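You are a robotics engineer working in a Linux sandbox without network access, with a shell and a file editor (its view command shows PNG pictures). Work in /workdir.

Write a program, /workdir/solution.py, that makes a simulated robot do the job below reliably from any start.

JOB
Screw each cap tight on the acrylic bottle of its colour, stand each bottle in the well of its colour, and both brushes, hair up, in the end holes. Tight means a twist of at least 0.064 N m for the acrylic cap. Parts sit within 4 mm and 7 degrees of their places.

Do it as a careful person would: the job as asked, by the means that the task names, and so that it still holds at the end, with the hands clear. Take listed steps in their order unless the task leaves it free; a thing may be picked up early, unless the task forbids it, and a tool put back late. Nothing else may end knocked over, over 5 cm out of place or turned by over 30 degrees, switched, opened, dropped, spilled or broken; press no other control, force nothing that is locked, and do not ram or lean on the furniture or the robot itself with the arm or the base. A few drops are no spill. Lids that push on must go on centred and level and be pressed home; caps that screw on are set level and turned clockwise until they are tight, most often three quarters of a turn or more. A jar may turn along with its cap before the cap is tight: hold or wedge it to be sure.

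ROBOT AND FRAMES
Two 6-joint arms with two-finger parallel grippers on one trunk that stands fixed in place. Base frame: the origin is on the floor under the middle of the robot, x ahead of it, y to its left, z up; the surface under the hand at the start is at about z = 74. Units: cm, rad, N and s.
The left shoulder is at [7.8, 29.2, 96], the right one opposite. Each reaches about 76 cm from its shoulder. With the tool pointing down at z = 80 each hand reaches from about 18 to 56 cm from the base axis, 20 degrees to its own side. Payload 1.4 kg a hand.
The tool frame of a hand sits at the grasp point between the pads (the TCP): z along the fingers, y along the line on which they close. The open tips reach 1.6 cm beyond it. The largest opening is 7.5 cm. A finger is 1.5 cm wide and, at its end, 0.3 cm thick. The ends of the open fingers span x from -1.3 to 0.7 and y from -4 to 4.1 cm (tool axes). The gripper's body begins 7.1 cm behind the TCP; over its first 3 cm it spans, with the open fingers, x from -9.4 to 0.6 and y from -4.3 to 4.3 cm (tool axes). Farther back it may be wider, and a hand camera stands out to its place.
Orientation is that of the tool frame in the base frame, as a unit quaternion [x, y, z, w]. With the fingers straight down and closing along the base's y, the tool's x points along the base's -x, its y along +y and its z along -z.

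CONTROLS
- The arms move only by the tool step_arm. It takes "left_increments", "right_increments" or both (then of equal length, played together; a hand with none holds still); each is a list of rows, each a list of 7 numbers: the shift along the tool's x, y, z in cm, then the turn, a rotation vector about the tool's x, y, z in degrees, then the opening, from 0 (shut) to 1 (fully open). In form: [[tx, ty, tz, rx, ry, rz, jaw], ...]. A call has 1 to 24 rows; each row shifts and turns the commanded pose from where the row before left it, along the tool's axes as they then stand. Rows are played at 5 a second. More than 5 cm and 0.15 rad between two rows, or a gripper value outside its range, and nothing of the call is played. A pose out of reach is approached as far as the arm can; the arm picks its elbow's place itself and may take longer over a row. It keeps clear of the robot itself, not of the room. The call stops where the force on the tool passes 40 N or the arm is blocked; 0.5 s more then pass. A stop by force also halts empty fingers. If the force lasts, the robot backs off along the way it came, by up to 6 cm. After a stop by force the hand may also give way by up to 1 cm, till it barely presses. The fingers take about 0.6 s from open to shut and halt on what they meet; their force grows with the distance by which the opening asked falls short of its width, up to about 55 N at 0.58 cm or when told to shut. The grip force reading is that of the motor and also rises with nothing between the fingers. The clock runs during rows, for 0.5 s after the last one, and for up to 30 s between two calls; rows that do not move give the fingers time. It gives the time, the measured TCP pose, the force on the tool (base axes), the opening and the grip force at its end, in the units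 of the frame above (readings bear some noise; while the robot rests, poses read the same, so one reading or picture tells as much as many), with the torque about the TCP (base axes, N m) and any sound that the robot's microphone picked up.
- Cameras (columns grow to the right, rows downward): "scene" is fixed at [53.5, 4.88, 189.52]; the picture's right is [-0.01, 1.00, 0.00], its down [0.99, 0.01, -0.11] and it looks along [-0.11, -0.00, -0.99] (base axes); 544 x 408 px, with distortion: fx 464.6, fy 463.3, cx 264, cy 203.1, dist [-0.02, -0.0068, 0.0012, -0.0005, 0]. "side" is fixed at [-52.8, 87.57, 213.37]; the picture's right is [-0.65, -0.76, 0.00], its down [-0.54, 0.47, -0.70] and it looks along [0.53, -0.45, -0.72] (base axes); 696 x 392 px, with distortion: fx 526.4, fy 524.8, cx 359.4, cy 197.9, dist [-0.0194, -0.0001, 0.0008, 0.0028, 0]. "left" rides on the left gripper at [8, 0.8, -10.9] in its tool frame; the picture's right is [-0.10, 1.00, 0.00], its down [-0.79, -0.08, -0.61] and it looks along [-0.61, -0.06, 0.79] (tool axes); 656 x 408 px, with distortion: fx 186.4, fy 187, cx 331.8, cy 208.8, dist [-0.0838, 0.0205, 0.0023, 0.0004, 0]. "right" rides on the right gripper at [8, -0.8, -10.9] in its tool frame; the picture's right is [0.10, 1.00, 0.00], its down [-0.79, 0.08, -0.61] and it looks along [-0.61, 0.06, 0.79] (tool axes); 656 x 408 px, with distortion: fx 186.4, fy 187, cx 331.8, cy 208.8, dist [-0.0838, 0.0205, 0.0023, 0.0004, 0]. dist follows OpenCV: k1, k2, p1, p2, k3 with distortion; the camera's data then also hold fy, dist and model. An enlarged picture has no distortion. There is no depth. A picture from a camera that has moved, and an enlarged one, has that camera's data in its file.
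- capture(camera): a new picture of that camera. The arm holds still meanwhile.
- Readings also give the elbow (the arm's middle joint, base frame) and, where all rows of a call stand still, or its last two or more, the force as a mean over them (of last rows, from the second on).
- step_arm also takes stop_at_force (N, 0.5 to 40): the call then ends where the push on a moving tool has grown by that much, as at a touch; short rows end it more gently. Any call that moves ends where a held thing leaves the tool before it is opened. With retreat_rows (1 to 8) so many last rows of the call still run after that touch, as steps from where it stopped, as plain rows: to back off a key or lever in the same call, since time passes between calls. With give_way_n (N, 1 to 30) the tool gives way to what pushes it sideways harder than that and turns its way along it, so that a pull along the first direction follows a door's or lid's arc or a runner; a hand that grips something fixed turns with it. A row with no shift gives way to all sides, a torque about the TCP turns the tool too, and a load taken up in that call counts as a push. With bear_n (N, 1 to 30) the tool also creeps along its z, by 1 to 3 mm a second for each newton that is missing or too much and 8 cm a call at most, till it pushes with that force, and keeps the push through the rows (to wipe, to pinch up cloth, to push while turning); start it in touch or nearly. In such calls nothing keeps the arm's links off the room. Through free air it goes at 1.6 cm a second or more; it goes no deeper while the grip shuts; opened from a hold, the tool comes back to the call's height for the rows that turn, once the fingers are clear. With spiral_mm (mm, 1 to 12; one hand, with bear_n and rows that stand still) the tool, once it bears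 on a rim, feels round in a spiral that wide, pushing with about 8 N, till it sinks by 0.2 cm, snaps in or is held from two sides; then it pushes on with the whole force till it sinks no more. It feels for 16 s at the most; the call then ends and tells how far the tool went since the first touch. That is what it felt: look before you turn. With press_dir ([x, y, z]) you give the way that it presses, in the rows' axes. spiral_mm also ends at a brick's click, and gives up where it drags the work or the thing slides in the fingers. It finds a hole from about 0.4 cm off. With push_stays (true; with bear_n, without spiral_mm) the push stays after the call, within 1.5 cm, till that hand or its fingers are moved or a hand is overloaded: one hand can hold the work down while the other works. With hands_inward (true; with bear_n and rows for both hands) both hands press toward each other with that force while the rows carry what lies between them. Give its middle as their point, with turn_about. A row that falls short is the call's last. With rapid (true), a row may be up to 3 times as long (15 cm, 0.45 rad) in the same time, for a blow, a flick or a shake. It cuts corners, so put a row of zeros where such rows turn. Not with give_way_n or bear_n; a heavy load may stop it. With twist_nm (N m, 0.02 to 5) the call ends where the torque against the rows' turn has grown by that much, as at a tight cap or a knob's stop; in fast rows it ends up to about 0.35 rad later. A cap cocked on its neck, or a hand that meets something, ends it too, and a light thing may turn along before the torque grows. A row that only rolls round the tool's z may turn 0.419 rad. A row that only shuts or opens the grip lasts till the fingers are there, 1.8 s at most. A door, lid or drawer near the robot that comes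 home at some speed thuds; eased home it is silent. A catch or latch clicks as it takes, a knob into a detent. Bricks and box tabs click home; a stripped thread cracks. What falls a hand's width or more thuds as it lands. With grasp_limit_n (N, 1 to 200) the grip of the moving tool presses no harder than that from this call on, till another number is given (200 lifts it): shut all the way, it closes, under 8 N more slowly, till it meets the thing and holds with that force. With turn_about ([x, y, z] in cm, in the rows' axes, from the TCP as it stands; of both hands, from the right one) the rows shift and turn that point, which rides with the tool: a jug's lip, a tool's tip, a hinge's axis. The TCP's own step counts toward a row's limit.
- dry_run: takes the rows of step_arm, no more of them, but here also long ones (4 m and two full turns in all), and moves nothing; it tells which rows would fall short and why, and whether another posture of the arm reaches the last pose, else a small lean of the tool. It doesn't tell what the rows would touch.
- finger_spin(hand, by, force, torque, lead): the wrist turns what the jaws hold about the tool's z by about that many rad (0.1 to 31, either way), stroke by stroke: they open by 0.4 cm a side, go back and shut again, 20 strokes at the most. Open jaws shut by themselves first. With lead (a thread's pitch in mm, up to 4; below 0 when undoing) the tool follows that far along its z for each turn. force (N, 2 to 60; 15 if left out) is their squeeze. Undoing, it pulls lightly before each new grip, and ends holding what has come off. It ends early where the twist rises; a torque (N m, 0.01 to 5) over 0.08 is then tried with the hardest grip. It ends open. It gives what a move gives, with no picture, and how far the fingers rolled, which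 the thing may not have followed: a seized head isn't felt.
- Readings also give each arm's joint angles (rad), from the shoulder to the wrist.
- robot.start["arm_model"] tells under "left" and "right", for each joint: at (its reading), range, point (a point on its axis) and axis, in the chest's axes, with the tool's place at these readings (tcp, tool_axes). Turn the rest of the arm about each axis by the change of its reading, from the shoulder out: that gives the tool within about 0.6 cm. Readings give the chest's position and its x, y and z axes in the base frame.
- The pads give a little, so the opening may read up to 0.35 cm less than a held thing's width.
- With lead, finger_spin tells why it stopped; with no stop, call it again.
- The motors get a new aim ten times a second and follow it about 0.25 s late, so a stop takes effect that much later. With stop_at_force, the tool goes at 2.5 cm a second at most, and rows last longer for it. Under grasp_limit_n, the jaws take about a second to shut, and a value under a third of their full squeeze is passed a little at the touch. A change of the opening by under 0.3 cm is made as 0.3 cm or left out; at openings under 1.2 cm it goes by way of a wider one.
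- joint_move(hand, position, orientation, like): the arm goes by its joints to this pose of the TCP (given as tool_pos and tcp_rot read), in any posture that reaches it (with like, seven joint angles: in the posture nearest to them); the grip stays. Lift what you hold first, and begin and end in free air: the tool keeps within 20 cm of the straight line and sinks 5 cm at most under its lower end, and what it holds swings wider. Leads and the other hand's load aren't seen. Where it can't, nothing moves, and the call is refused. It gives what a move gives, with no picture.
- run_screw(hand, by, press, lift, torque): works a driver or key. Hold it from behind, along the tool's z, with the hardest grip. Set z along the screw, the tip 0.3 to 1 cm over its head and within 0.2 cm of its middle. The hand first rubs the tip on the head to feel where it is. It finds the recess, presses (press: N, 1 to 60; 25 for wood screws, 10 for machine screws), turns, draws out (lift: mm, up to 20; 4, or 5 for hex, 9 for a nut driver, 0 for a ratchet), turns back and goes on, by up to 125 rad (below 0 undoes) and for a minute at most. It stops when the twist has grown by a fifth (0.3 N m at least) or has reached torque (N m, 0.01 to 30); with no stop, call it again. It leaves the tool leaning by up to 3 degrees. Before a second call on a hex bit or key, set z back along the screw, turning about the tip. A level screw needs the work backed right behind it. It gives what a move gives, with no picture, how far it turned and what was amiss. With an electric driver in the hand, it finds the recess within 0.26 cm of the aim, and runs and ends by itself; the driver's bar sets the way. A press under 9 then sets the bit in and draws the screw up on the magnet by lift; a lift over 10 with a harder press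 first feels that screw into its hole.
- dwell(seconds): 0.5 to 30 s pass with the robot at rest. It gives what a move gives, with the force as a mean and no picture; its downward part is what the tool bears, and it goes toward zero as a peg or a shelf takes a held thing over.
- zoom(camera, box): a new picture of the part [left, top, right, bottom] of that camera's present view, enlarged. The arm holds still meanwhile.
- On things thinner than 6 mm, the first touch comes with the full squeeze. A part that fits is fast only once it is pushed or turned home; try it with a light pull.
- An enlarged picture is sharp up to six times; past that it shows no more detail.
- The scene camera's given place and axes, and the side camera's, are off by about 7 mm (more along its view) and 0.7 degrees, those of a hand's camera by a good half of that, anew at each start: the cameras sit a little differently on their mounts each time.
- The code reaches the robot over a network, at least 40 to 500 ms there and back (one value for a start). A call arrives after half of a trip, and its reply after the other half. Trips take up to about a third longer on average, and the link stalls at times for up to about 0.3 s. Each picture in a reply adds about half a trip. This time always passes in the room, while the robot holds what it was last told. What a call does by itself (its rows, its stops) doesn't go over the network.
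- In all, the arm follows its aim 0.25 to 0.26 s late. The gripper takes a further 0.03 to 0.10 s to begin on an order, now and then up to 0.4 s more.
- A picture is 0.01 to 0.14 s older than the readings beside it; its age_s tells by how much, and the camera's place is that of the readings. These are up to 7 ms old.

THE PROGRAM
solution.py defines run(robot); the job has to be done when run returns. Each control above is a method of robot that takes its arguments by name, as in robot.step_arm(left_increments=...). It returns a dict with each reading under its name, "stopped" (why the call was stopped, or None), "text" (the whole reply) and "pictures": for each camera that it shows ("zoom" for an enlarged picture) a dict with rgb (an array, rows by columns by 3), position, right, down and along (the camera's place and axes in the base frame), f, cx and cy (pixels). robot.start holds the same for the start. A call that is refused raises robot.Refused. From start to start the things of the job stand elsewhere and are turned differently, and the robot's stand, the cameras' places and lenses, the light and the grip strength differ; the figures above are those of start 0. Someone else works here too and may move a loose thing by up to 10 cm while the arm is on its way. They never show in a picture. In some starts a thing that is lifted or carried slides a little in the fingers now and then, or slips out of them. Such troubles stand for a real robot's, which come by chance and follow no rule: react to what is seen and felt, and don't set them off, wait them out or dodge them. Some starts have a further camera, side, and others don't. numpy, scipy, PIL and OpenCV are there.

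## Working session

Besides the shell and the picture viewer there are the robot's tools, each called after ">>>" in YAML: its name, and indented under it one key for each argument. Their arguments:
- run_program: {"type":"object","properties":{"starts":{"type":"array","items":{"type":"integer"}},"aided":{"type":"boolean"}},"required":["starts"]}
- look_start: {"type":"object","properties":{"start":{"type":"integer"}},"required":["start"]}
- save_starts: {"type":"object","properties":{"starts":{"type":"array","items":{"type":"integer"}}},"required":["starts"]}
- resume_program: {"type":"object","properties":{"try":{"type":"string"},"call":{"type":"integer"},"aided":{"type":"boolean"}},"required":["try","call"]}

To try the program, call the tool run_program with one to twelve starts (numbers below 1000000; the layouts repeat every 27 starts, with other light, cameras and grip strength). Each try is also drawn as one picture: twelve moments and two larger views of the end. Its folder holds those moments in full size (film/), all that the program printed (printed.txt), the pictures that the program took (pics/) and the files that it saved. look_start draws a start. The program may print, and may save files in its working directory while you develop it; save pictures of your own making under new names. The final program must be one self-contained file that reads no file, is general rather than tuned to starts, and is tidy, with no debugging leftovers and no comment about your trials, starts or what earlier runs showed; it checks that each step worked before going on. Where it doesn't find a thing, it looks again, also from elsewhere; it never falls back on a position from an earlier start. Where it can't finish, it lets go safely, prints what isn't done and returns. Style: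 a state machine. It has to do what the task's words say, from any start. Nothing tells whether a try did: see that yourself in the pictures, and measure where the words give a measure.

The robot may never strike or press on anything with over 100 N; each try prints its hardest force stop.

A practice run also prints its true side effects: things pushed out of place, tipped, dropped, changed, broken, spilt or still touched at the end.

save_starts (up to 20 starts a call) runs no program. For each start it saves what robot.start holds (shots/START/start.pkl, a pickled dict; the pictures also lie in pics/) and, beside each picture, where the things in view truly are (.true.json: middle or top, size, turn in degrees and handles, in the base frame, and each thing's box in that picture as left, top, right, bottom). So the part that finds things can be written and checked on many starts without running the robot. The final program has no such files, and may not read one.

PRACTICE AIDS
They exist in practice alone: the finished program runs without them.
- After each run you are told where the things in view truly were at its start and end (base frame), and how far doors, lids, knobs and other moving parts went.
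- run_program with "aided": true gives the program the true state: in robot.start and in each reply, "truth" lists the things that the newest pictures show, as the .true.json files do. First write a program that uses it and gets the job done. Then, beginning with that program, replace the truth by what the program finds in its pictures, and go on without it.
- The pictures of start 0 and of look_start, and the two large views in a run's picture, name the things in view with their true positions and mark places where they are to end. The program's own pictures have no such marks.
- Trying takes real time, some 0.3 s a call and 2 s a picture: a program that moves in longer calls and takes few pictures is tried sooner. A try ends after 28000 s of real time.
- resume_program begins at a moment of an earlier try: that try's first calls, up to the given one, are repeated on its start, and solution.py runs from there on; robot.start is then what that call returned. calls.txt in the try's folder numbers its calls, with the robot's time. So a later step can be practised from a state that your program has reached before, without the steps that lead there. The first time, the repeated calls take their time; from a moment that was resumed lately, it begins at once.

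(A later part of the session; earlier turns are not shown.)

```bash
cd /workdir && cat parts/90_hands* parts/95_job*
```

```text
# ------------------------------------------------------------------ skills

BODY_FORCE, HARDEST_GRIP = 25, 200      # N
SEATING_PUSH = 6
TAPS = (0.15, -0.15, 0)                 # cm beside the measured middle of a neck at which a cap is tried
RIM_BIASES = (0.1, 0.35, -0.2, 0.6)     # cm toward the camera at which a well or a hole is tried
TURNING_PUSH, HARDEST_PUSH = 27, 33     # N; the push wedges a bottle on the board, so that it doesn't turn along
TWIST = 0.068                           # N m at which a stroke ends
PITCH = 0.3                             # cm that a cap sinks in one turn
THREAD = 2 * np.pi * (CAP_SET - CAP_TIGHT) / PITCH
SLACKS = np.array([0.001, 0.3])         # cm by which a hand's own view, and the other hand's, may be off
TCP = np.zeros(3)


class Worker(Surveyor):
    """Takes things, sets them down and turns caps, checking each step by camera and by feel."""

    def come_over(self, arm, q, place):
        """Take a hand high above joint angles, and check that the things round a place are still there."""
        way = rise(arm, q, CEILING)
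        if way is None:
            raise Trouble(f"the {arm.name} arm can't come down there")
        self.move(arm, way[-1])
        view = arm.camera.look(np.vstack([cube(place, 11), cube(arm.pose()[0], 3)]))
        for thing in self.scene.things():
            if thing.middle is not None and norm(thing.middle - place) < 24:
                sighting = refit(self.scene, thing, [view], self.rng, arm.load_solids(0.6))
                if sighting and sighting.is_absent():
                    thing.middle = None
                    raise Trouble(f"{thing} is no longer where it was")
        return view

    def inspect(self, arm, thing, view=None, shapes=None):
        """Measure a resting thing from close by; where that shows too little, with the other hand's help."""
        views = [view or arm.camera.look(thing.corners(1))]
        solids, guess = self.scene.solids([thing]) + arm.load_solids(), self.scene.settled(thing)
        for shift, watched in ((0.25, False), (0.8, False), (0.25, True)):
            views += [self.watch(arm, thing.corners(1))] if watched else []
            sighting = max((fit_thing(guess.shaped(shape), views, solids, resting_spread(guess, shift), self.rng,
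                                      slack=SLACKS[:len(views)]) for shape in shapes or thing.looks()),
                           key=Sighting.merit)
            if sighting.fits():
                return thing.update(sighting.thing)
        if not sighting.is_screened():
            thing.middle = None
            raise Trouble(f"{thing} is not to be seen where it should be")

    def inspect_load(self, arm, view):
        """Measure how a thing lies in the fingers; gives how far its ends have slid, or None if it isn't made out."""
        before, pose, load = arm.load, arm.pose(), arm.carried()
        for views in ([view, self.watch(arm, load.corners(1))], [view]):
            firm, loose = (fit_thing(load, views, self.scene.solids(), spread, self.rng, pose[1][:, 1], SLACKS[:len(views)])
                           for spread in ((0.06, 0.1, 0.1, 0.008, 0.015), (0.1, 0.5, 0.6, 0.02, 0.2)))
            has_slid = loose.fit.share() > firm.fit.share() + 0.08 and loose.fit.count() > firm.fit.count()
            best = loose if has_slid else firm
            if best.fits():
                arm.load = best.thing.seen_from(*pose)
                return norm(arm.load.at([0, before.shape.length]) - before.at([0, before.shape.length])).max()
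        return None

    def approach(self, arm, tcp, axes, thing, width):
        """Bring the open jaws to just short of a grasp."""
        q = arm.joints(tcp - BACK_OFF * axes[:, 2], axes)
        self.come_over(arm, q, thing.middle)
        arm.grip(width + JAW_ROOM)
        self.move(arm, q, 2.0)

    def close_on(self, arm, tcp, axes, thing, width):
        if arm.settle(arm.glide(tcp, axes, 0.8), 0.09, TCP) > 0.45:
            arm.glide(tcp - BACK_OFF * axes[:, 2], axes)
            raise Trouble(f"the fingers don't get round {thing}")
        arm.grip(0, BODY_FORCE if width == BODY_GRIP[2] else HARDEST_GRIP)
        if abs(arm.gap + 0.1 - width) > 0.4:
            raise Trouble(f"the fingers have missed {thing}")

    def pick(self, transfer):
        arm, thing = transfer.arm, transfer.thing
        tcp, axes = arm.pose(transfer.pick)
        self.approach(arm, tcp, axes, thing, transfer.width)
        for _ in range(3):
            self.inspect(arm, thing)
            planned, (tcp, axes) = tcp, pose_to_hold(thing.righted(), transfer.held, axes)
            if clearance(arm, arm.joints(tcp, axes), arm.gap, self.scene.obstacles(arm, [thing])) < -0.15:
                raise Trouble(f"there is no room for the fingers at {thing}")
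            if norm(tcp - planned) < 0.35:
                break
            arm.glide(tcp - BACK_OFF * axes[:, 2], axes)
        self.close_on(arm, tcp, axes, thing, transfer.width)
        held = thing.seen_from(*arm.pose())
        arm.load = replace(held, middle=held.middle * [1, 0, 1], axis=unit(held.axis * [1, 0, 1]))
        thing.middle = None

    def hover(self, goal):
        """The height above a goal at which a load leaves a clear view of it."""
        return max(self.scene.depth_of(goal) + 1.6, 4.2)

    def bring(self, arm, goals):
        """Carry the load to a little above the handiest of some goals; gives that goal."""
        for _ in range(4):
            goal, q = handiest(self.scene, arm, goals)
            tcp, axes = arm.pose(q)
            above = arm.joints(tcp + self.hover(goal) * UP, axes)
            if (self.inspect_load(arm, self.come_over(arm, above, goal.middle)) or 0) < 0.5:
                self.move(arm, above, 2.0)
                return goal
        raise Trouble(f"{arm.load} keeps sliding in the fingers")

    def sight_home(self, arm, foot, view):
        """Where a well or a hole lies as against the load, in the hand's own view or else in the other hand's."""
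        scene, load = self.scene, arm.carried()
        stand = fit_stand(scene.stand, view, scene.clutter() + load.solids(), 0.25, self.rng)
        if stand:
            return stand.at(scene.stand.local(foot))
        view = self.watch(arm, np.vstack([load.corners(1), cube(foot, 8)]))
        if locate_camera(scene, view, (0.004, 0.2), self.rng):
            sighting = fit_thing(load, [view], scene.solids(), (0.2, 0.2, 0.2, 0.005, 0.005), self.rng)
            if sighting.fits():
                return foot - (sighting.thing.at(0) - load.at(0))
        raise Trouble("the stand is not to be seen where it should be")

    def line_up(self, arm, goal, onto=None):
        """Measure the load and its goal in one picture, with one just over the other; gives the tool's goal."""
        scene = self.scene
        for _ in range(4):
            target = onto.corners(0.5) if onto else cube(goal.at(scene.depth_of(goal)), 5 * scene.is_home(goal))
            view, seen = arm.camera.look(np.vstack([arm.carried().corners(0.8), target])), goal
            if self.inspect_load(arm, view) is None and (onto or scene.is_home(goal)):
                raise Trouble(f"{arm.load} is not to be seen in the fingers")
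            if onto:
                self.inspect(arm, onto, view, [BOTTLE])
                seen = goal.put(onto.at(CAP_SET))
            elif scene.is_home(goal):
                seen = goal.put(self.sight_home(arm, goal.at(0), view))
            tcp, axes = pose_to_hold(seen, arm.load, arm.pose()[1])
            if norm((arm.carried().at(0) - seen.at(0))[:2]) < 0.4:
                return tcp, axes
            arm.settle(arm.glide(tcp + self.hover(goal) * UP, axes), 0.15, arm.load.at(0))
        raise Trouble(f"{arm.load} can't be lined up with its place")

    def poise(self, arm, tcp, axes, depth):
        """Bring the load to rest just over the rim of its place."""
        arm.settle(arm.glide(tcp + (depth + 0.35) * UP, axes, 0.6), 0.07 if depth else 0.2, arm.load.at(0))

    def sink(self, arm, tcp, axes, depth):
        """Go down step by step, with a push where the load sticks; gives the height that is left."""
        for height in np.linspace(depth + 0.35, -0.12, int(depth / 0.8) + 2)[1:]:
            for push in (0, SEATING_PUSH):
                arm.glide(tcp + height * UP, axes, 0.4, push)
                left = arm.pose()[0][2] - tcp[2]
                if left < height + 0.35:
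                    break
            else:
                break
        return left

    def lower(self, arm, goal):
        """Take the load down to its goal; if it stays on a rim, lift it and try a little to one side."""
        depth = self.scene.depth_of(goal)
        for bias in RIM_BIASES:
            tcp, axes = self.line_up(arm, goal)
            tcp = tcp + bias * (depth > 0) * unit(axes @ TOWARD_CAMERA * [1, 1, 0])
            self.poise(arm, tcp, axes, depth)
            if self.sink(arm, tcp, axes, depth) < max(depth - 3, 0.5):
                return
            arm.glide(tcp + self.hover(goal) * UP, axes)
        raise Trouble(f"{arm.load} doesn't go into its place")

    def hanging(self, arm, bottle):
        """A bottle as it hangs from the cap in the hand, in tool axes; None if it has not come up with the cap."""
        cap, pose = arm.carried(), arm.pose()
        points = np.vstack([thing.corners(0.5) for thing in (bottle, cap)])
        views, solids = [arm.camera.look(points), self.watch(arm, points)], self.scene.solids([bottle]) + cap.solids()
        hung, firm = bottle.put(cap.at(-CAP_SET), cap.axis), (0.1, 0.1, 0.08, 0.015, 0.015)
        standing, straight, askew = (fit_thing(guess, views, solids, spread, self.rng, pose[1][:, 1], SLACKS / 2)
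                                     for guess, spread in ((bottle, firm), (hung, firm),
                                                           (hung, (0.1, 0.6, 0.15, 0.02, 0.13))))
        best = askew if askew.fit.share() > straight.fit.share() + 0.1 else straight
        return best.thing.seen_from(*pose) if best.fit.share() > 0.6 and best.merit() > standing.merit() else None

    def seat(self, arm, goal, bottle):
        """Tap the cap in the hand onto a bottle's neck, until a light pull shows that the thread has taken it."""
        bottle.capping, bottle.turned, depth = True, 0.0, self.scene.depth_of(goal)
        for attempt in range(5):
            tcp, axes = self.line_up(arm, goal, bottle)
            sideways = unit(axes[:, attempt % 2] * [1, 1, 0])
            for shift in TAPS:
                spot = tcp + shift * (1 + attempt // 2) * sideways
                self.poise(arm, spot, axes, depth)
                arm.glide(spot + 0.15 * UP, axes, 0.4)
                arm.glide(spot - 0.05 * attempt * UP, axes, 0.4, SEATING_PUSH)
            for lift in (1.5 * UP + 0.8 * axes[:, 1], self.hover(goal) * UP):
                arm.glide(tcp + 1.1 * UP, axes, 0.6)
                arm.glide(tcp + lift, axes, 0.6)
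                held = self.hanging(arm, bottle)
                if held:
                    tcp, axes = pose_to_hold(bottle, held, axes)
                    arm.glide(tcp + 0.8 * UP, axes, 0.6)
                    arm.glide(tcp - 0.1 * UP, axes, 0.4)
                    return bottle.update(bottle.shaped(LOOSE))
        bottle.capping = False
        raise Trouble(f"{arm.load} doesn't take on its bottle")

    def let_go(self, arm):
        """Open the fingers a little and draw them back."""
        tcp, axes = arm.pose()
        arm.load = None
        arm.grip(arm.gap + RELEASE_ROOM)
        arm.glide(tcp - BACK_OFF * axes[:, 2], axes)

    def place(self, arm, thing, goals, onto=None):
        goal = self.bring(arm, goals)
        if onto:
            self.seat(arm, goal, onto)
        else:
            self.lower(arm, goal)
            thing.update(goal.righted())
        self.let_go(arm)
        self.inspect(arm, onto or thing, shapes=onto and SCREWING)

    def put_down_here(self, arm):
        """Lower the load until it touches whatever lies under it, and let go."""
        tcp, axes = arm.pose()
        path = arm.joints(tcp - np.arange(0, 50, 0.2)[:, None] * UP, axes)
        path = path[np.cumprod(joint_room(path) > -0.01) > 0]
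        free = np.cumprod(clearance(arm, path, arm.gap, self.scene.obstacles(arm), arm.load) > 0.3).sum()
        with suppress(Trouble):
            arm.follow(np.vstack([arm.q, path[:free]]), 0.8)
            arm.send(arm.aims_along(np.vstack([arm.q, path[free:free + 6]]), 0.15, 0.05, 0)[:24], stop_at_force=8)
        self.let_go(arm)

    def stroke(self, arm, tcp, arc, push):
        """Press the gripped cap down and turn it along an arc; gives the angle and whether the twist ended it."""
        sinking = np.outer(np.arange(len(arc)) * TURNING_STEP * PITCH / (2 * np.pi), UP)
        path = arm.joints(tcp - sinking, arc)
        arm.follow(path[:1], push=push)
        stopped = arm.send(arm.aims_along(path, 2.0, 0.125, push), twist_nm=TWIST)
        if stopped and "torque" not in stopped:
            raise Trouble(f"the {arm.name} arm was stopped: {stopped}")
        angle = norm(to_vector(arm.pose()[1] @ arc[0].T))
        if not stopped:
            arm.follow(path[-1:])
        arm.grip(CAP_GRIP[2] + JAW_ROOM)
        if stopped:
            arm.anchor()
        arm.follow(arm.joints(tcp, arc[min(int(angle / TURNING_STEP), len(arc) - 1)::-1]))
        return angle, bool(stopped)

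    def tighten(self, bottle, arm, arc):
        """Turn a cap stroke by stroke to the end of its thread, until the twist has ended the strokes repeatedly."""
        height, depth, width, _ = CAP_GRIP
        self.approach(arm, bottle.at(bottle.shape.rim + height + depth), arc[0], bottle, width)
        stops = 0
        while stops < (2 if bottle.turned > THREAD - 0.7 else 3) and bottle.turned < THREAD + 2.6:
            self.inspect(arm, bottle, shapes=SCREWING)
            tcp, left = bottle.at(bottle.shape.rim + height + depth), THREAD - bottle.turned
            self.close_on(arm, tcp, arc[0], bottle, width)
            steps = 3 if stops else max(int(left / TURNING_STEP) + 2, 3)
            angle, stopped = self.stroke(arm, tcp, arc[:steps + 1], TURNING_PUSH if left > 0 else HARDEST_PUSH)
            bottle.turned += angle
            stops = stops + stopped if stopped or left < 0.7 else 0
        arm.glide(arm.pose()[0] + BACK_OFF * UP, arc[0])
        self.inspect(arm, bottle, shapes=SCREWING)
        if bottle.shape not in SCREWING[-2:]:
            bottle.turned = THREAD * (CAP_SET - bottle.shape.rim) / (CAP_SET - CAP_TIGHT)
            raise Trouble(f"the cap on {bottle} has not come down")
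        bottle.update(bottle.shaped(CAPPED))
        bottle.capping = False
# ----------------------------------------------------------- state machine

MOST_STEPS, MOST_SEARCHES, MOST_SETBACKS = 300, 3, 12


class State(Enum):
    START, SURVEY, CHOOSE, PICK, PLACE, TIGHTEN, RECOVER, VERIFY, FINISH, DONE = range(10)


class Job:
    """Each state is a method of the same name that gives the next state."""

    def __init__(self, robot):
        self.worker = Worker(robot)
        self.scene, self.state = self.worker.scene, State.START
        self.early_views = []               # pictures from before the first survey
        self.subject = None                 # the thing that is being worked on
        self.transfer, self.origin, self.turning = None, None, None
        self.searches = 0                   # surveys since anything was last moved
        self.setbacks = 0                   # troubles since a step last went well
        self.unloadings = 0                 # tries to get rid of what was last picked up

    def run(self):
        steps = 0
        while self.state is not State.DONE:
            steps += 1
            if steps > MOST_STEPS or self.setbacks > MOST_SETBACKS:
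                self.state = State.FINISH
            try:
                self.state = getattr(self, self.state.name.lower())()
            except Exception as trouble:        # whatever went wrong, the hands have to be freed
                print(f"{self.state.name}: {trouble}")
                self.setbacks += 1
                if self.subject:
                    self.subject.failures += 1
                self.state, self.subject = State.DONE if self.state is State.FINISH else State.RECOVER, None
        for line in self.undone() or ["All caps are tight, and all bottles and brushes stand in their places."]:
            print(line)

    def start(self):
        worker = self.worker
        for arm in worker.arms:
            arm.anchor()
        worker.park_both()
        self.scene.stand = self.scene.board = None
        worker.find_stand()
        self.early_views = [view for arm in worker.arms[::-1] for view in worker.calibrate(arm)]
        self.scene.hues = self.scene.stand.hues(self.early_views)
        return State.SURVEY

    def survey(self):
        self.searches += 1
        views, self.early_views = self.early_views, []
        self.worker.survey(views)
        self.scene.lay_rests()
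        return State.SURVEY if self.scene.missing() and self.searches < MOST_SEARCHES else State.CHOOSE

    def choose(self):
        """Caps come first, then the wells, then the brushes; what can't be done now is passed over."""
        scene, usable, self.subject = self.scene, self.scene.usable(), None
        bottles = [bottle for bottle in scene.bottles if bottle in usable]
        loose = [bottle for bottle in bottles if bottle.capping and bottle.shape is not BOTTLE]
        for bottle in loose:
            self.turning = next(iter(turners(scene, bottle, [bottle])), None)
            if self.turning:
                self.subject = bottle
                return State.TIGHTEN
        pairs = [(bottle, scene.caps[bottle.paint]) for bottle in bottles
                 if bottle in loose or scene.caps[bottle.paint] in usable]
        homeless = [thing for thing in usable if not thing.capping and not scene.is_home(thing)]
        for plan, cases in ((toward_capping, pairs),
                            (toward_home, [[thing] for thing in homeless if thing.shape is CAPPED]),
                            (toward_home, [[thing] for thing in homeless if thing.shape is BRUSH])):
            transfers = chain((plan(scene, *case) for case in cases), (make_room(scene, plan, case) for case in cases))
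            self.transfer = next(filter(None, transfers), None)
            if self.transfer:
                self.subject, self.origin = self.transfer.thing, replace(self.transfer.thing)
                return State.PICK
        return State.VERIFY

    def pick(self):
        self.searches = self.unloadings = 0
        self.worker.pick(self.transfer)
        return State.PLACE

    def place(self):
        transfer = self.transfer
        self.worker.place(transfer.arm, transfer.thing, [(transfer.goal, 0.0)], transfer.onto)
        self.setbacks = 0
        return State.CHOOSE

    def tighten(self):
        self.searches = 0
        self.worker.tighten(self.subject, *self.turning)
        self.setbacks = 0
        return State.CHOOSE

    def recover(self):
        self.unloadings += 1
        self.free_hands(self.unloadings < 4)
        return State.START if self.scene.hues is None else State.SURVEY

    def free_hands(self, with_care):
        """Set down what a hand still holds, and take the open fingers away from whatever they are at."""
        worker, origin = self.worker, self.origin
        for arm in [arm for arm in worker.arms if not arm.parked]:
            arm.anchor()
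            if arm.load is not None and arm.gap > 0.5 and with_care:
                places = [*chain(*stopovers(self.scene, origin, origin.middle)), (origin.righted(), 1.0)]
                worker.place(arm, self.transfer.thing, places)
            elif arm.load is not None and arm.gap > 0.5:
                worker.put_down_here(arm)
            elif arm.opening == 0:
                worker.let_go(arm)

    def verify(self):
        views, stand = [], self.scene.stand
        for y in (-10, 10, 0):
            views += filter(None, [self.worker.look_at(cube(stand.at([0, y, 7]), 10), (27, 34), views)])
        review(self.scene, views, self.worker.rng)
        return State.SURVEY if self.undone() and self.searches < MOST_SEARCHES else State.FINISH

    def finish(self):
        self.free_hands(False)
        self.worker.park_both()
        return State.DONE

    def undone(self):
        scene = self.scene
        lines = [f"Not done: the cap on {bottle} is not tight." for bottle in scene.bottles
                 if bottle.shape is not CAPPED or bottle.capping]
        return lines + [f"Not done: {thing} is not in its place." for thing in scene.bottles + scene.brushes
                        if not scene.is_home(thing)]


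def run(robot):
    Job(robot).run()
```

```bash
cd /workdir && cat dev/t_show.py dev/lg.sh dev/sm.sh; cat dev/harness.py | head -150
```

```text
import sys; sys.path.insert(0,'/workdir/dev')
from t_rec import *
# t_show.py run:call[:name] ... : best (or absent) fit per view
ims=[];labs=[]
for a in sys.argv[1:]:
    run,c,*name=a.split(':'); R=[r for r in records(run) if r['views'][0].call==int(c) and (not name or name[0] in str(r['thing']))]
    r=max(R,key=lambda r:r['share'])
    for v in r['views']:
        v=hydrate(run,v); ims.append(show(v,r['out'],r['solids'],size=330)); labs.append('%s %s %.2f %.0fpx'%(run[4:],c,r['share'],v.scale_at(r['out'].middle)))
    print(a,r['thing'].middle,r['out'].middle,r['truth'] and (r['truth'][0],r['truth'][1]['centre'],r['truth'][1]['tilt']))
tile(ims,4,'view/a.png',labs)
#!/bin/bash
# lg.sh run [from-call [to-call]] : compact log
awk -v a=${2:-0} -v b=${3:-99999} '/^[A-Z]+ call/{on=($3>=a && $3<b)} on' /workdir/runs/$1/log.txt | grep -v "^      the \|^      a brush\|^   cal " | cut -c1-${W:-170}
#!/bin/bash
# sm.sh runnumber: troubles and key events of each start
cd /workdir; for d in runs/$1_*; do echo "== $d picks $(grep -c '^PICK' $d/log.txt) surveys $(grep -c '^SURVEY' $d/log.txt) hangsF $(grep -c 'hangs False' $d/log.txt) pushes $(grep -c 'down push 6' $d/log.txt) slid: $(grep -oE 'slid [0-9.]+' $d/log.txt | awk '$2>0.45{printf "%s ",$2}') $(tail -n1 $d/printed.txt)"; awk '/^[A-Z]+ call/{c=$1" "$3} /!!!|heard|ABSENT|MISSING/{print "   "c": "$0}' $d/log.txt | cut -c1-${W:-150} | head -${N:-14}; done
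import pickle, time, traceback
np.set_printoptions(precision=2,suppress=True,linewidth=200)
_S1,_S2=SCREWING[1:3]
LOGF=open('log.txt','w')
def P(*a): print(*a,file=LOGF,flush=True)
class Counting:
    """robot wrapper that counts calls (for resume_program) """
    def __init__(s,robot,n=0): s.__dict__.update(r=robot,n=n,start=robot.start,Refused=robot.Refused,last=robot.start,t=robot.start['t'],truth=[])
    def __getattr__(s,k):
        f=getattr(s.r,k)
        def g(**kw):
            s.last=f(**kw); s.n+=1; s.t=s.last.get('t',s.t)
            if s.last.get('pictures') and s.last.get('truth') is not None: s.truth=s.last['truth']
            if s.last.get('stopped'): P('   [call %d %s stopped: %s]'%(s.n,k,s.last['stopped']))
            odd={k:v for k,v in s.last.items() if not k.startswith(('left_','right_','chest')) and 'joints allow' not in k and k not in ('stopped','text','t','pictures','truth')}
            if odd and k!='zoom': P('   [call %d %s]'%(s.n,str(odd)[:300]))
            return s.last
        return g
def dump(path,robot,obj):
    class Pk(pickle.Pickler):
        def persistent_id(s,o):
            if o is robot: return 'robot'
            if isinstance(o,type) and globals().get(o.__name__) is o: return 'cls:'+o.__name__
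            if isinstance(o,State): return 'state:'+o.name
            if isinstance(o,Shape): return next(('cls:'+k for k in ('CAP','BOTTLE','CAPPED','LOOSE','BRUSH','_S1','_S2') if globals()[k] is o),None)
        def reducer_override(s,o):
            if isinstance(o,View):
                return (object.__new__,(View,),{k:(None if k=='hidden' else v) for k,v in o.__dict__.items() if k not in ('edge_field','tint','softened','rgb')})
            return NotImplemented
    with open(path,'wb') as f: Pk(f).dump(obj)
def load_state(path,robot):
    class Up(pickle.Unpickler):
        def persistent_load(s,p): return robot if p=='robot' else State[p[6:]] if p[:6]=='state:' else globals()[p[4:]]
    return Up(open(path,'rb')).load()
```

```bash
cd /workdir && W=170 dev/lg.sh 029_start46 860 1010 | head -150
```

```text
PLACE call 869 t 1480 cpu 88 
      fit #871 cap L2.12 sp 0.10 share 0.98 n 45/45+17/18 paint 0.80 d [ 0.05  0.1  -0.07] err [0.05 0.02 0.08] tilt 0.1/1
      fit #871 cap L2.12 sp 0.50 share 0.98 n 45/45+17/18 paint 0.80 d [ 0.05  0.11 -0.07] err [0.05 0.03 0.08] tilt 0.5/1
    load [0.17 0.11 1.14] [-0.34 -0.   -0.94] slid 0.14
      fit #874 cap L2.12 sp 0.10 share 0.94 n 47/50+16/17 paint 0.86 d [ 0.07  0.01 -0.05] err [ 0.14  0.02 -0.02] tilt 1.1/1
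      fit #874 cap L2.12 sp 0.50 share 0.94 n 47/50+16/17 paint 0.86 d [ 0.07  0.   -0.05] err [ 0.15  0.02 -0.02] tilt 1.2/1
    load [0.15 0.16 1.2 ] [-0.36  0.   -0.93] slid 0.09
      settle 0.10/0.20 n876
      down push 0: off [-0.15  0.    0.11] F [ 3.3 -4.1  5.9]
      fit #880 cap L2.12 sp 0.25 share 0.88 n 59/67 paint 0.86 d [0.   0.09 0.09] err [ 0.1  -0.01  0.15] tilt 0.1/0
    placed the cap of well 5 [45.8  -5.16 74.69]  ([44.9, -4.9, 75.6], -152.0, 0) None
CHOOSE call 880 t 1497 cpu 89 
PICK call 880 t 1497 cpu 89 the cap of well 5 right cost 1.60 lean 0 held 0 from [45.8  -5.16 75.75] -> [ 39.55 -15.25  82.9 ] ONTO
      fit #888 cap L2.12 sp 0.25 share 0.85 n 57/67 paint 0.86 d [0.   0.19 0.  ] err [0.11 0.17 0.06] tilt 0.6/0
      settle 0.08/0.09 n890
      closed gap 2.67 off [-0.12 -0.12 -0.24]
PLACE call 891 t 1520 cpu 90 
      fit #893 cap L2.12 sp 0.10 share 0.75 n 27/39+21/25 paint 0.86 d [0.05 0.01 0.03] err [ 0.16  0.   -0.03] tilt 0.1/2
      fit #893 cap L2.12 sp 0.50 share 0.81 n 34/39+16/23 paint 0.86 d [-0.03 -0.05  0.12] err [ 0.08 -0.06  0.07] tilt 4.7/2
    load [-0.17 -0.01  0.92] [ 0. -0. -1.] slid 0.06
      fit #896 cap L2.12 sp 0.10 share 0.73 n 36/42+7/17 paint 0.86 d [ 0.03 -0.01  0.04] err [ 0.14  0.12 -0.03] tilt 0.6/2
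      fit #896 cap L2.12 sp 0.50 share 0.89 n 37/41+20/23 paint 0.86 d [ 0.   -0.02  0.08] err [0.12 0.11 0.01] tilt 1.3/2
    load [-0.16 -0.03  0.84] [ 0.01 -0.02 -1.  ] slid 0.09
      fit #896 bottle L8.82 sp 0.25 share 0.57 n 51/90 paint 0.75 d [ 0.1   0.17 -0.03] err [ 0.04  0.02 -0.03] tilt 0.4/0
      fit #896 bottle L8.82 sp 0.80 share 0.62 n 56/90 paint 0.75 d [ 0.1   0.17 -0.02] err [ 0.04  0.01 -0.02] tilt 0.4/0
      fit #896 bottle L8.82 sp 0.25 share 0.65 n 45/90+74/93 paint 0.74 d [-0.1   0.06 -0.01] err [-0.16 -0.09 -0.  ] tilt 0.1/0
  !!! Trouble('the bottle of well 5 is not to be seen where it should be') 
RECOVER call 898 t 1527 cpu 91 
      fit #901 cap L2.12 sp 0.10 share 0.86 n 35/42+7/7 paint 0.86 d [-0.02 -0.03  0.02] err [ 0.11  0.07 -0.06] tilt 0.2/1
      fit #901 cap L2.12 sp 0.50 share 0.87 n 35/39+6/8 paint 0.86 d [-0.07 -0.17  0.19] err [ 0.06 -0.07  0.1 ] tilt 6.4/1
    load [-0.13 -0.03  0.82] [ 0.01 -0.02 -1.  ] slid 0.04
   [call 903 step_arm stopped: stopped in row 6 (right hand): the force on the tool passed its limit at 55 N (the readings are from after the stop); the commanded pose is
   [call 903 {'stops so far': '1, the hardest at 55 N', 'stopped in row 6 (right hand)': 'the force on the tool passed its limit at 55 N (the readings are from after the 
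  !!! Trouble('the right arm was stopped: stopped in row 6 (right hand): the force on the tool passed its limit at 55 N (the readings are from after the stop); the comman
RECOVER call 903 t 1536 cpu 93 
   [call 904 {'stops so far': '1, the hardest at 55 N'}]
   [call 905 {'stops so far': '1, the hardest at 55 N'}]
      fit #906 cap L2.12 sp 0.10 share 0.88 n 37/42+7/8 paint 0.86 d [0.02 0.02 0.05] err [0.12 0.02 0.03] tilt 0.4/2
      fit #906 cap L2.12 sp 0.50 share 0.86 n 34/40+9/10 paint 0.86 d [-0.02 -0.09  0.16] err [ 0.08 -0.09  0.14] tilt 7.1/2
    load [-0.16 -0.04  0.77] [ 0.01 -0.02 -1.  ] slid 0.06
   [call 908 step_arm stopped: stopped in row 6 (right hand): the force on the tool passed its limit at 61 N (the readings are from after the stop); the commanded pose is
   [call 908 {'stops so far': '2, the hardest at 61 N', 'stopped in row 6 (right hand)': 'the force on the tool passed its limit at 61 N (the readings are from after the 
  !!! Trouble('the right arm was stopped: stopped in row 6 (right hand): the force on the tool passed its limit at 61 N (the readings are from after the stop); the comman
RECOVER call 908 t 1542 cpu 94 
   [call 909 {'stops so far': '2, the hardest at 61 N'}]
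   [call 910 {'stops so far': '2, the hardest at 61 N'}]
      fit #911 cap L2.12 sp 0.10 share 0.80 n 35/41+6/10 paint 0.86 d [-0.02 -0.    0.01] err [0.14 0.02 0.09] tilt 0.4/2
      fit #911 cap L2.12 sp 0.50 share 0.83 n 36/40+7/12 paint 0.86 d [-0.07 -0.06  0.08] err [ 0.09 -0.04  0.16] tilt 6.1/2
    load [-0.15 -0.03  0.76] [ 0.01 -0.02 -1.  ] slid 0.02
   [call 913 step_arm stopped: stopped in row 6 (right hand): the force on the tool passed its limit at 60 N (the readings are from after the stop); the commanded pose is
   [call 913 {'stops so far': '3, the hardest at 61 N', 'stopped in row 6 (right hand)': 'the force on the tool passed its limit at 60 N (the readings are from after the 
  !!! Trouble('the right arm was stopped: stopped in row 6 (right hand): the force on the tool passed its limit at 60 N (the readings are from after the stop); the comman
RECOVER call 913 t 1548 cpu 95 
   [call 914 {'stops so far': '3, the hardest at 61 N'}]
   [call 915 step_arm stopped: stopped in row 6 (right hand): the force on the tool passed its limit at 54 N (the readings are from after the stop); the commanded pose is
   [call 915 {'stops so far': '4, the hardest at 61 N', 'stopped in row 6 (right hand)': 'the force on the tool passed its limit at 54 N (the readings are from after the 
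   [call 916 {'stops so far': '4, the hardest at 61 N'}]
   [call 917 {'stops so far': '4, the hardest at 61 N'}]
SURVEY call 917 t 1555 cpu 95 
   [call 918 {'stops so far': '4, the hardest at 61 N'}]
      stand #919 (array([-0.03, -0.01,  0.  ]), np.float64(0.0))
   [call 930 {'stops so far': '4, the hardest at 61 N'}]
   [call 931 {'stops so far': '4, the hardest at 61 N'}]
   [call 933 {'stops so far': '4, the hardest at 61 N'}]
   [call 935 {'stops so far': '4, the hardest at 61 N'}]
   [call 937 {'stops so far': '4, the hardest at 61 N'}]
   [call 939 {'stops so far': '4, the hardest at 61 N'}]
   [call 940 {'stops so far': '4, the hardest at 61 N'}]
   [call 941 {'stops so far': '4, the hardest at 61 N'}]
   [call 943 {'stops so far': '4, the hardest at 61 N'}]
   [call 945 {'stops so far': '4, the hardest at 61 N'}]
   [call 947 {'stops so far': '4, the hardest at 61 N'}]
   [call 949 {'stops so far': '4, the hardest at 61 N'}]
   [call 951 {'stops so far': '4, the hardest at 61 N'}]
CHOOSE call 952 t 1602 cpu 105 
TIGHTEN call 952 t 1602 cpu 105 the bottle of well 5
   [call 953 {'stops so far': '4, the hardest at 61 N'}]
   [call 954 {'stops so far': '4, the hardest at 61 N'}]
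   [call 955 {'stops so far': '4, the hardest at 61 N'}]
   [call 957 {'stops so far': '4, the hardest at 61 N'}]
   [call 958 {'stops so far': '4, the hardest at 61 N'}]
      fit #959 bottle L10.45 sp 0.25 share 0.56 n 55/99 paint 0.89 d [-0.43 -0.41  0.02] err [ 0.14 -0.12  0.02] tilt 0.8/0
      fit #959 bottle L10.25 sp 0.25 share 0.57 n 58/101 paint 0.87 d [-0.47 -0.29 -0.01] err [ 0.12  0.   -0.01] tilt 1.2/0
      fit #959 bottle L10.05 sp 0.25 share 0.51 n 52/101 paint 0.81 d [-0.37 -0.52 -0.07] err [ 0.19 -0.21 -0.06] tilt 1.0/0
      fit #959 bottle L9.85 sp 0.25 share 0.46 n 45/98 paint 0.81 d [-0.47 -0.55  0.02] err [ 0.11 -0.24  0.02] tilt 1.1/0
      fit #959 bottle L10.45 sp 0.80 share 0.58 n 57/98 paint 0.34 d [ 0.02 -1.72 -0.08] err [ 0.59 -1.41 -0.08] tilt 0.8/0
      fit #959 bottle L10.25 sp 0.80 share 0.35 n 35/100 paint 0.34 d [-0.   -1.55  0.02] err [ 0.57 -1.25  0.03] tilt 0.6/0
      fit #959 bottle L10.05 sp 0.80 share 0.54 n 55/101 paint 0.39 d [-0.3  -1.24 -0.06] err [ 0.27 -0.94 -0.06] tilt 0.8/0
      fit #959 bottle L9.85 sp 0.80 share 0.53 n 54/101 paint 0.45 d [-0.32 -1.1  -0.01] err [ 0.25 -0.8  -0.01] tilt 0.9/0
      fit #959 bottle L10.45 sp 0.25 share 0.57 n 56/99+61/107 paint 0.68 d [-0.78  0.05 -0.08] err [-0.2   0.35 -0.08] tilt 0.1/0
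      fit #959 bottle L10.25 sp 0.25 share 0.48 n 49/101+51/106 paint 0.68 d [-0.75 -0.03 -0.04] err [-0.17  0.28 -0.04] tilt 0.6/0
      fit #959 bottle L10.05 sp 0.25 share 0.49 n 46/98+51/98 paint 0.69 d [-0.61 -0.66 -0.07] err [-0.04 -0.35 -0.06] tilt 1.1/0
      fit #959 bottle L9.85 sp 0.25 share 0.48 n 42/101+54/101 paint 0.67 d [-0.51 -0.82 -0.03] err [ 0.07 -0.52 -0.03] tilt 0.4/0
  !!! Trouble('the bottle of well 5 is not to be seen where it should be') 
RECOVER call 960 t 1621 cpu 109 
   [call 961 {'stops so far': '4, the hardest at 61 N'}]
SURVEY call 961 t 1625 cpu 109 
   [call 962 {'stops so far': '4, the hardest at 61 N'}]
      stand #963 (array([-0.03, -0.02,  0.02]), np.float64(-0.0))
   [call 974 {'stops so far': '4, the hardest at 61 N'}]
   [call 975 {'stops so far': '4, the hardest at 61 N'}]
   [call 977 {'stops so far': '4, the hardest at 61 N'}]
   [call 979 {'stops so far': '4, the hardest at 61 N'}]
   [call 981 {'stops so far': '4, the hardest at 61 N'}]
   [call 983 {'stops so far': '4, the hardest at 61 N'}]
   [call 984 {'stops so far': '4, the hardest at 61 N'}]
   [call 985 {'stops so far': '4, the hardest at 61 N'}]
   [call 987 {'stops so far': '4, the hardest at 61 N'}]
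   [call 989 {'stops so far': '4, the hardest at 61 N'}]
   [call 991 {'stops so far': '4, the hardest at 61 N'}]
   [call 993 {'stops so far': '4, the hardest at 61 N'}]
   [call 995 {'stops so far': '4, the hardest at 61 N'}]
CHOOSE call 996 t 1671 cpu 119 
TIGHTEN call 996 t 1671 cpu 119 the bottle of well 5
   [call 997 {'stops so far': '4, the hardest at 61 N'}]
   [call 998 {'stops so far': '4, the hardest at 61 N'}]
   [call 999 {'stops so far': '4, the hardest at 61 N'}]
   [call 1001 {'stops so far': '4, the hardest at 61 N'}]
   [call 1002 {'stops so far': '4, the hardest at 61 N'}]
      fit #1003 bottle L10.45 sp 0.25 share 0.66 n 65/99 paint 0.70 d [-0.55 -0.47  0.09] err [ 0.08 -0.16  0.09] tilt 1.3/0
      fit #1003 bottle L10.25 sp 0.25 share 0.63 n 64/101 paint 0.87 d [-0.53 -0.57  0.09] err [ 0.1  -0.24  0.09] tilt 0.1/0
      fit #1003 bottle L10.05 sp 0.25 share 0.57 n 58/101 paint 0.90 d [-0.54 -0.52  0.13] err [ 0.09 -0.2   0.13] tilt 0.8/0
      fit #1003 bottle L9.85 sp 0.25 share 0.62 n 63/101 paint 0.77 d [-0.49 -0.68 -0.08] err [ 0.13 -0.35 -0.08] tilt 0.6/0
      fit #1003 bottle L10.45 sp 0.80 share 0.55 n 53/97 paint 0.37 d [-0.02 -1.79 -0.04] err [ 0.62 -1.45 -0.04] tilt 0.9/0
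      fit #1003 bottle L10.25 sp 0.80 share 0.52 n 52/100 paint 0.34 d [-0.21 -1.59 -0.04] err [ 0.41 -1.26 -0.04] tilt 0.5/0
      fit #1003 bottle L10.05 sp 0.80 share 0.54 n 55/101 paint 0.41 d [-0.42 -1.32 -0.09] err [ 0.2  -0.98 -0.09] tilt 0.5/0
      fit #1003 bottle L9.85 sp 0.80 share 0.53 n 54/101 paint 0.43 d [-0.44 -1.24 -0.02] err [ 0.19 -0.91 -0.02] tilt 0.4/0
      fit #1003 bottle L10.45 sp 0.25 share 0.60 n 59/99+64/106 paint 0.77 d [-0.53 -0.57  0.01] err [ 0.09 -0.24  0.01] tilt 0.1/0
      fit #1003 bottle L10.25 sp 0.25 share 0.59 n 63/101+59/107 paint 0.77 d [-0.53 -0.56  0.09] err [ 0.09 -0.23  0.09] tilt 0.2/0
      fit #1003 bottle L10.05 sp 0.25 share 0.54 n 59/101+52/103 paint 0.78 d [-0.55 -0.52  0.03] err [ 0.08 -0.2   0.04] tilt 0.6/0
      fit #1003 bottle L9.85 sp 0.25 share 0.57 n 60/101+54/100 paint 0.76 d [-0.52 -0.58 -0.01] err [ 0.1  -0.25 -0.01] tilt 0.5/0
  !!! Trouble('the bottle of well 5 is not to be seen where it should be') 
RECOVER call 1004 t 1691 cpu 122 
   [call 1005 {'stops so far': '4, the hardest at 61 N'}]
SURVEY call 1005 t 1694 cpu 122 
   [call 1006 {'stops so far': '4, the hardest at 61 N'}]
      stand #1007 (array([-0.02, -0.01, -0.  ]), np.float64(-0.0))
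   [call 1018 {'stops so far': '4, the hardest at 61 N'}]
   [call 1019 {'stops so far': '4, the hardest at 61 N'}]
   [call 1021 {'stops so far': '4, the hardest at 61 N'}]
   [call 1023 {'stops so far': '4, the hardest at 61 N'}]
   [call 1025 {'stops so far': '4, the hardest at 61 N'}]
   [call 1027 {'stops so far': '4, the hardest at 61 N'}]
   [call 1028 {'stops so far': '4, the hardest at 61 N'}]
   [call 1029 {'stops so far': '4, the hardest at 61 N'}]
   [call 1031 {'stops so far': '4, the hardest at 61 N'}]
   [call 1033 {'stops so far': '4, the hardest at 61 N'}]
   [call 1035 {'stops so far': '4, the hardest at 61 N'}]
   [call 1037 {'stops so far': '4, the hardest at 61 N'}]
   [call 1039 {'stops so far': '4, the hardest at 61 N'}]
```

```bash
cd /workdir && python3 dev/t_show.py 029_start46:896:bottle 029_start46:959:bottle 029_start46:1003:bottle; ls runs/029_start46/pics | sed -n 1,5p; ls runs/029_start46/pics | wc -l; cat dev/t_rec.py
```

```text
029_start46:896:bottle [ 39.56 -15.26  79.01] [ 39.46 -15.2   79.  ] (array([-0.16, -0.09, -0.  ]), [38.9, -14.9, 79.0], 0)
029_start46:959:bottle [ 40.2  -14.9   79.82] [ 40.22 -16.62  79.74] (array([ 0.59, -1.41, -0.08]), [38.9, -15.0, 79.0], 0)
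029_start46:1003:bottle [ 40.25 -14.87  79.82] [ 39.7  -15.34  79.91] (array([ 0.08, -0.16,  0.09]), [38.9, -15.0, 79.0], 0)
000_left.json
000_left.png
000_right.json
000_right.png
000_scene.json
964
import sys; sys.path.insert(0,'/workdir/dev')
from ld import *
def finger_mask(view):
    (tcp,axes),gap=view.hand
    mask=np.zeros(view.rgb.shape[:2],np.uint8)
    finger=np.array([(x,gap/2+y,z+0.05) for z,back,thick in FINGER for x in (back-0.1,FINGER_FRONT+0.1) for y in (-0.05,thick+0.15)])
    palm=np.stack(grid([-9.6,0.8],[-6,6],[-5.6,-8]),1)
    for part in (finger,finger*[1,-1,1],palm):
        cv2.fillConvexPoly(mask,cv2.convexHull(np.clip(view.project(tcp+part@axes.T),-2e4,2e4).astype(np.int32)),1)
    return mask.astype(np.float32)
_IDX={}
def picfile(run,v):
    if run not in _IDX: _IDX[run]=[(f[:-5]+'.png',json.load(open(f))) for f in sorted(glob.glob('/workdir/runs/%s/pics/*_zoom.json'%run))]
    return min(_IDX[run],key=lambda e:norm(e[1]['position']-v.stated_place)+10*norm(e[1]['along']-v.stated_axes[:,2])+abs(e[1]['f']-v.focal[0])+abs(e[1]['cx']-v.centre[0])+abs(e[1]['cy']-v.centre[1]))[0]
def hydrate(run,v):
    v.rgb=cv2.imread(picfile(run,v))[:,:,::-1].copy(); v.hidden=finger_mask(v) if hasattr(v,'hand') else None
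    return v
def records(run): return unpickle('/workdir/runs/%s/rec.pkl'%run)
def show(v,th,solids=(),size=420,dots=True):
    p,t,u=th.shape.outline(th.middle,th.axis,v.place); u=u&in_sight(p,v.place,[th]); p=p+label_shifts(th,v); px,n=project_edges(v,p,t)
    u=u&v.shows(px,4)&in_sight(p,v.place,solids); off,found=nearest_edges(v.softened,px,n,2.5)
    allp=v.project(p); c=(allp.min(0)+allp.max(0))/2; r=np.ptp(allp,axis=0).max()*.58
    M=np.array([[size/2/r,0,size/2-c[0]*size/2/r],[0,size/2/r,size/2-c[1]*size/2/r]])
    out=cv2.warpAffine(np.clip(v.rgb[:,:,::-1]*1.3,0,255).astype(np.uint8),M,(size,size),flags=cv2.INTER_CUBIC)
    if dots:
      for x,ok in zip(px[u],(found&(np.abs(off)<1.3))[u]): cv2.circle(out,tuple((M@np.append(x,1)).round().astype(int).clip(-999,999)),1 if ok else 2,(0,255,0) if ok else (0,0,255),-1)
    return out
if __name__=='__main__':
    run=sys.argv[1]; R=records(run); ims=[];labs=[]
    for c in map(int,sys.argv[2:]):
        rs=[r for r in R if r['views'][0].call==c and np.min(r['slack'])<.01]
        for name in sorted({r['thing'].shape.name for r in rs}):
            r=max([r for r in rs if r['thing'].shape.name==name],key=lambda r:r['share']); v=hydrate(run,r['views'][0])
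            ims.append(show(v,r['out'],r['solids'])); labs.append('%d %.2f %.0fpx/cm'%(c,r['share'],v.scale_at(r['out'].middle)))
    tile(ims,4,'view/a.png',labs)
```

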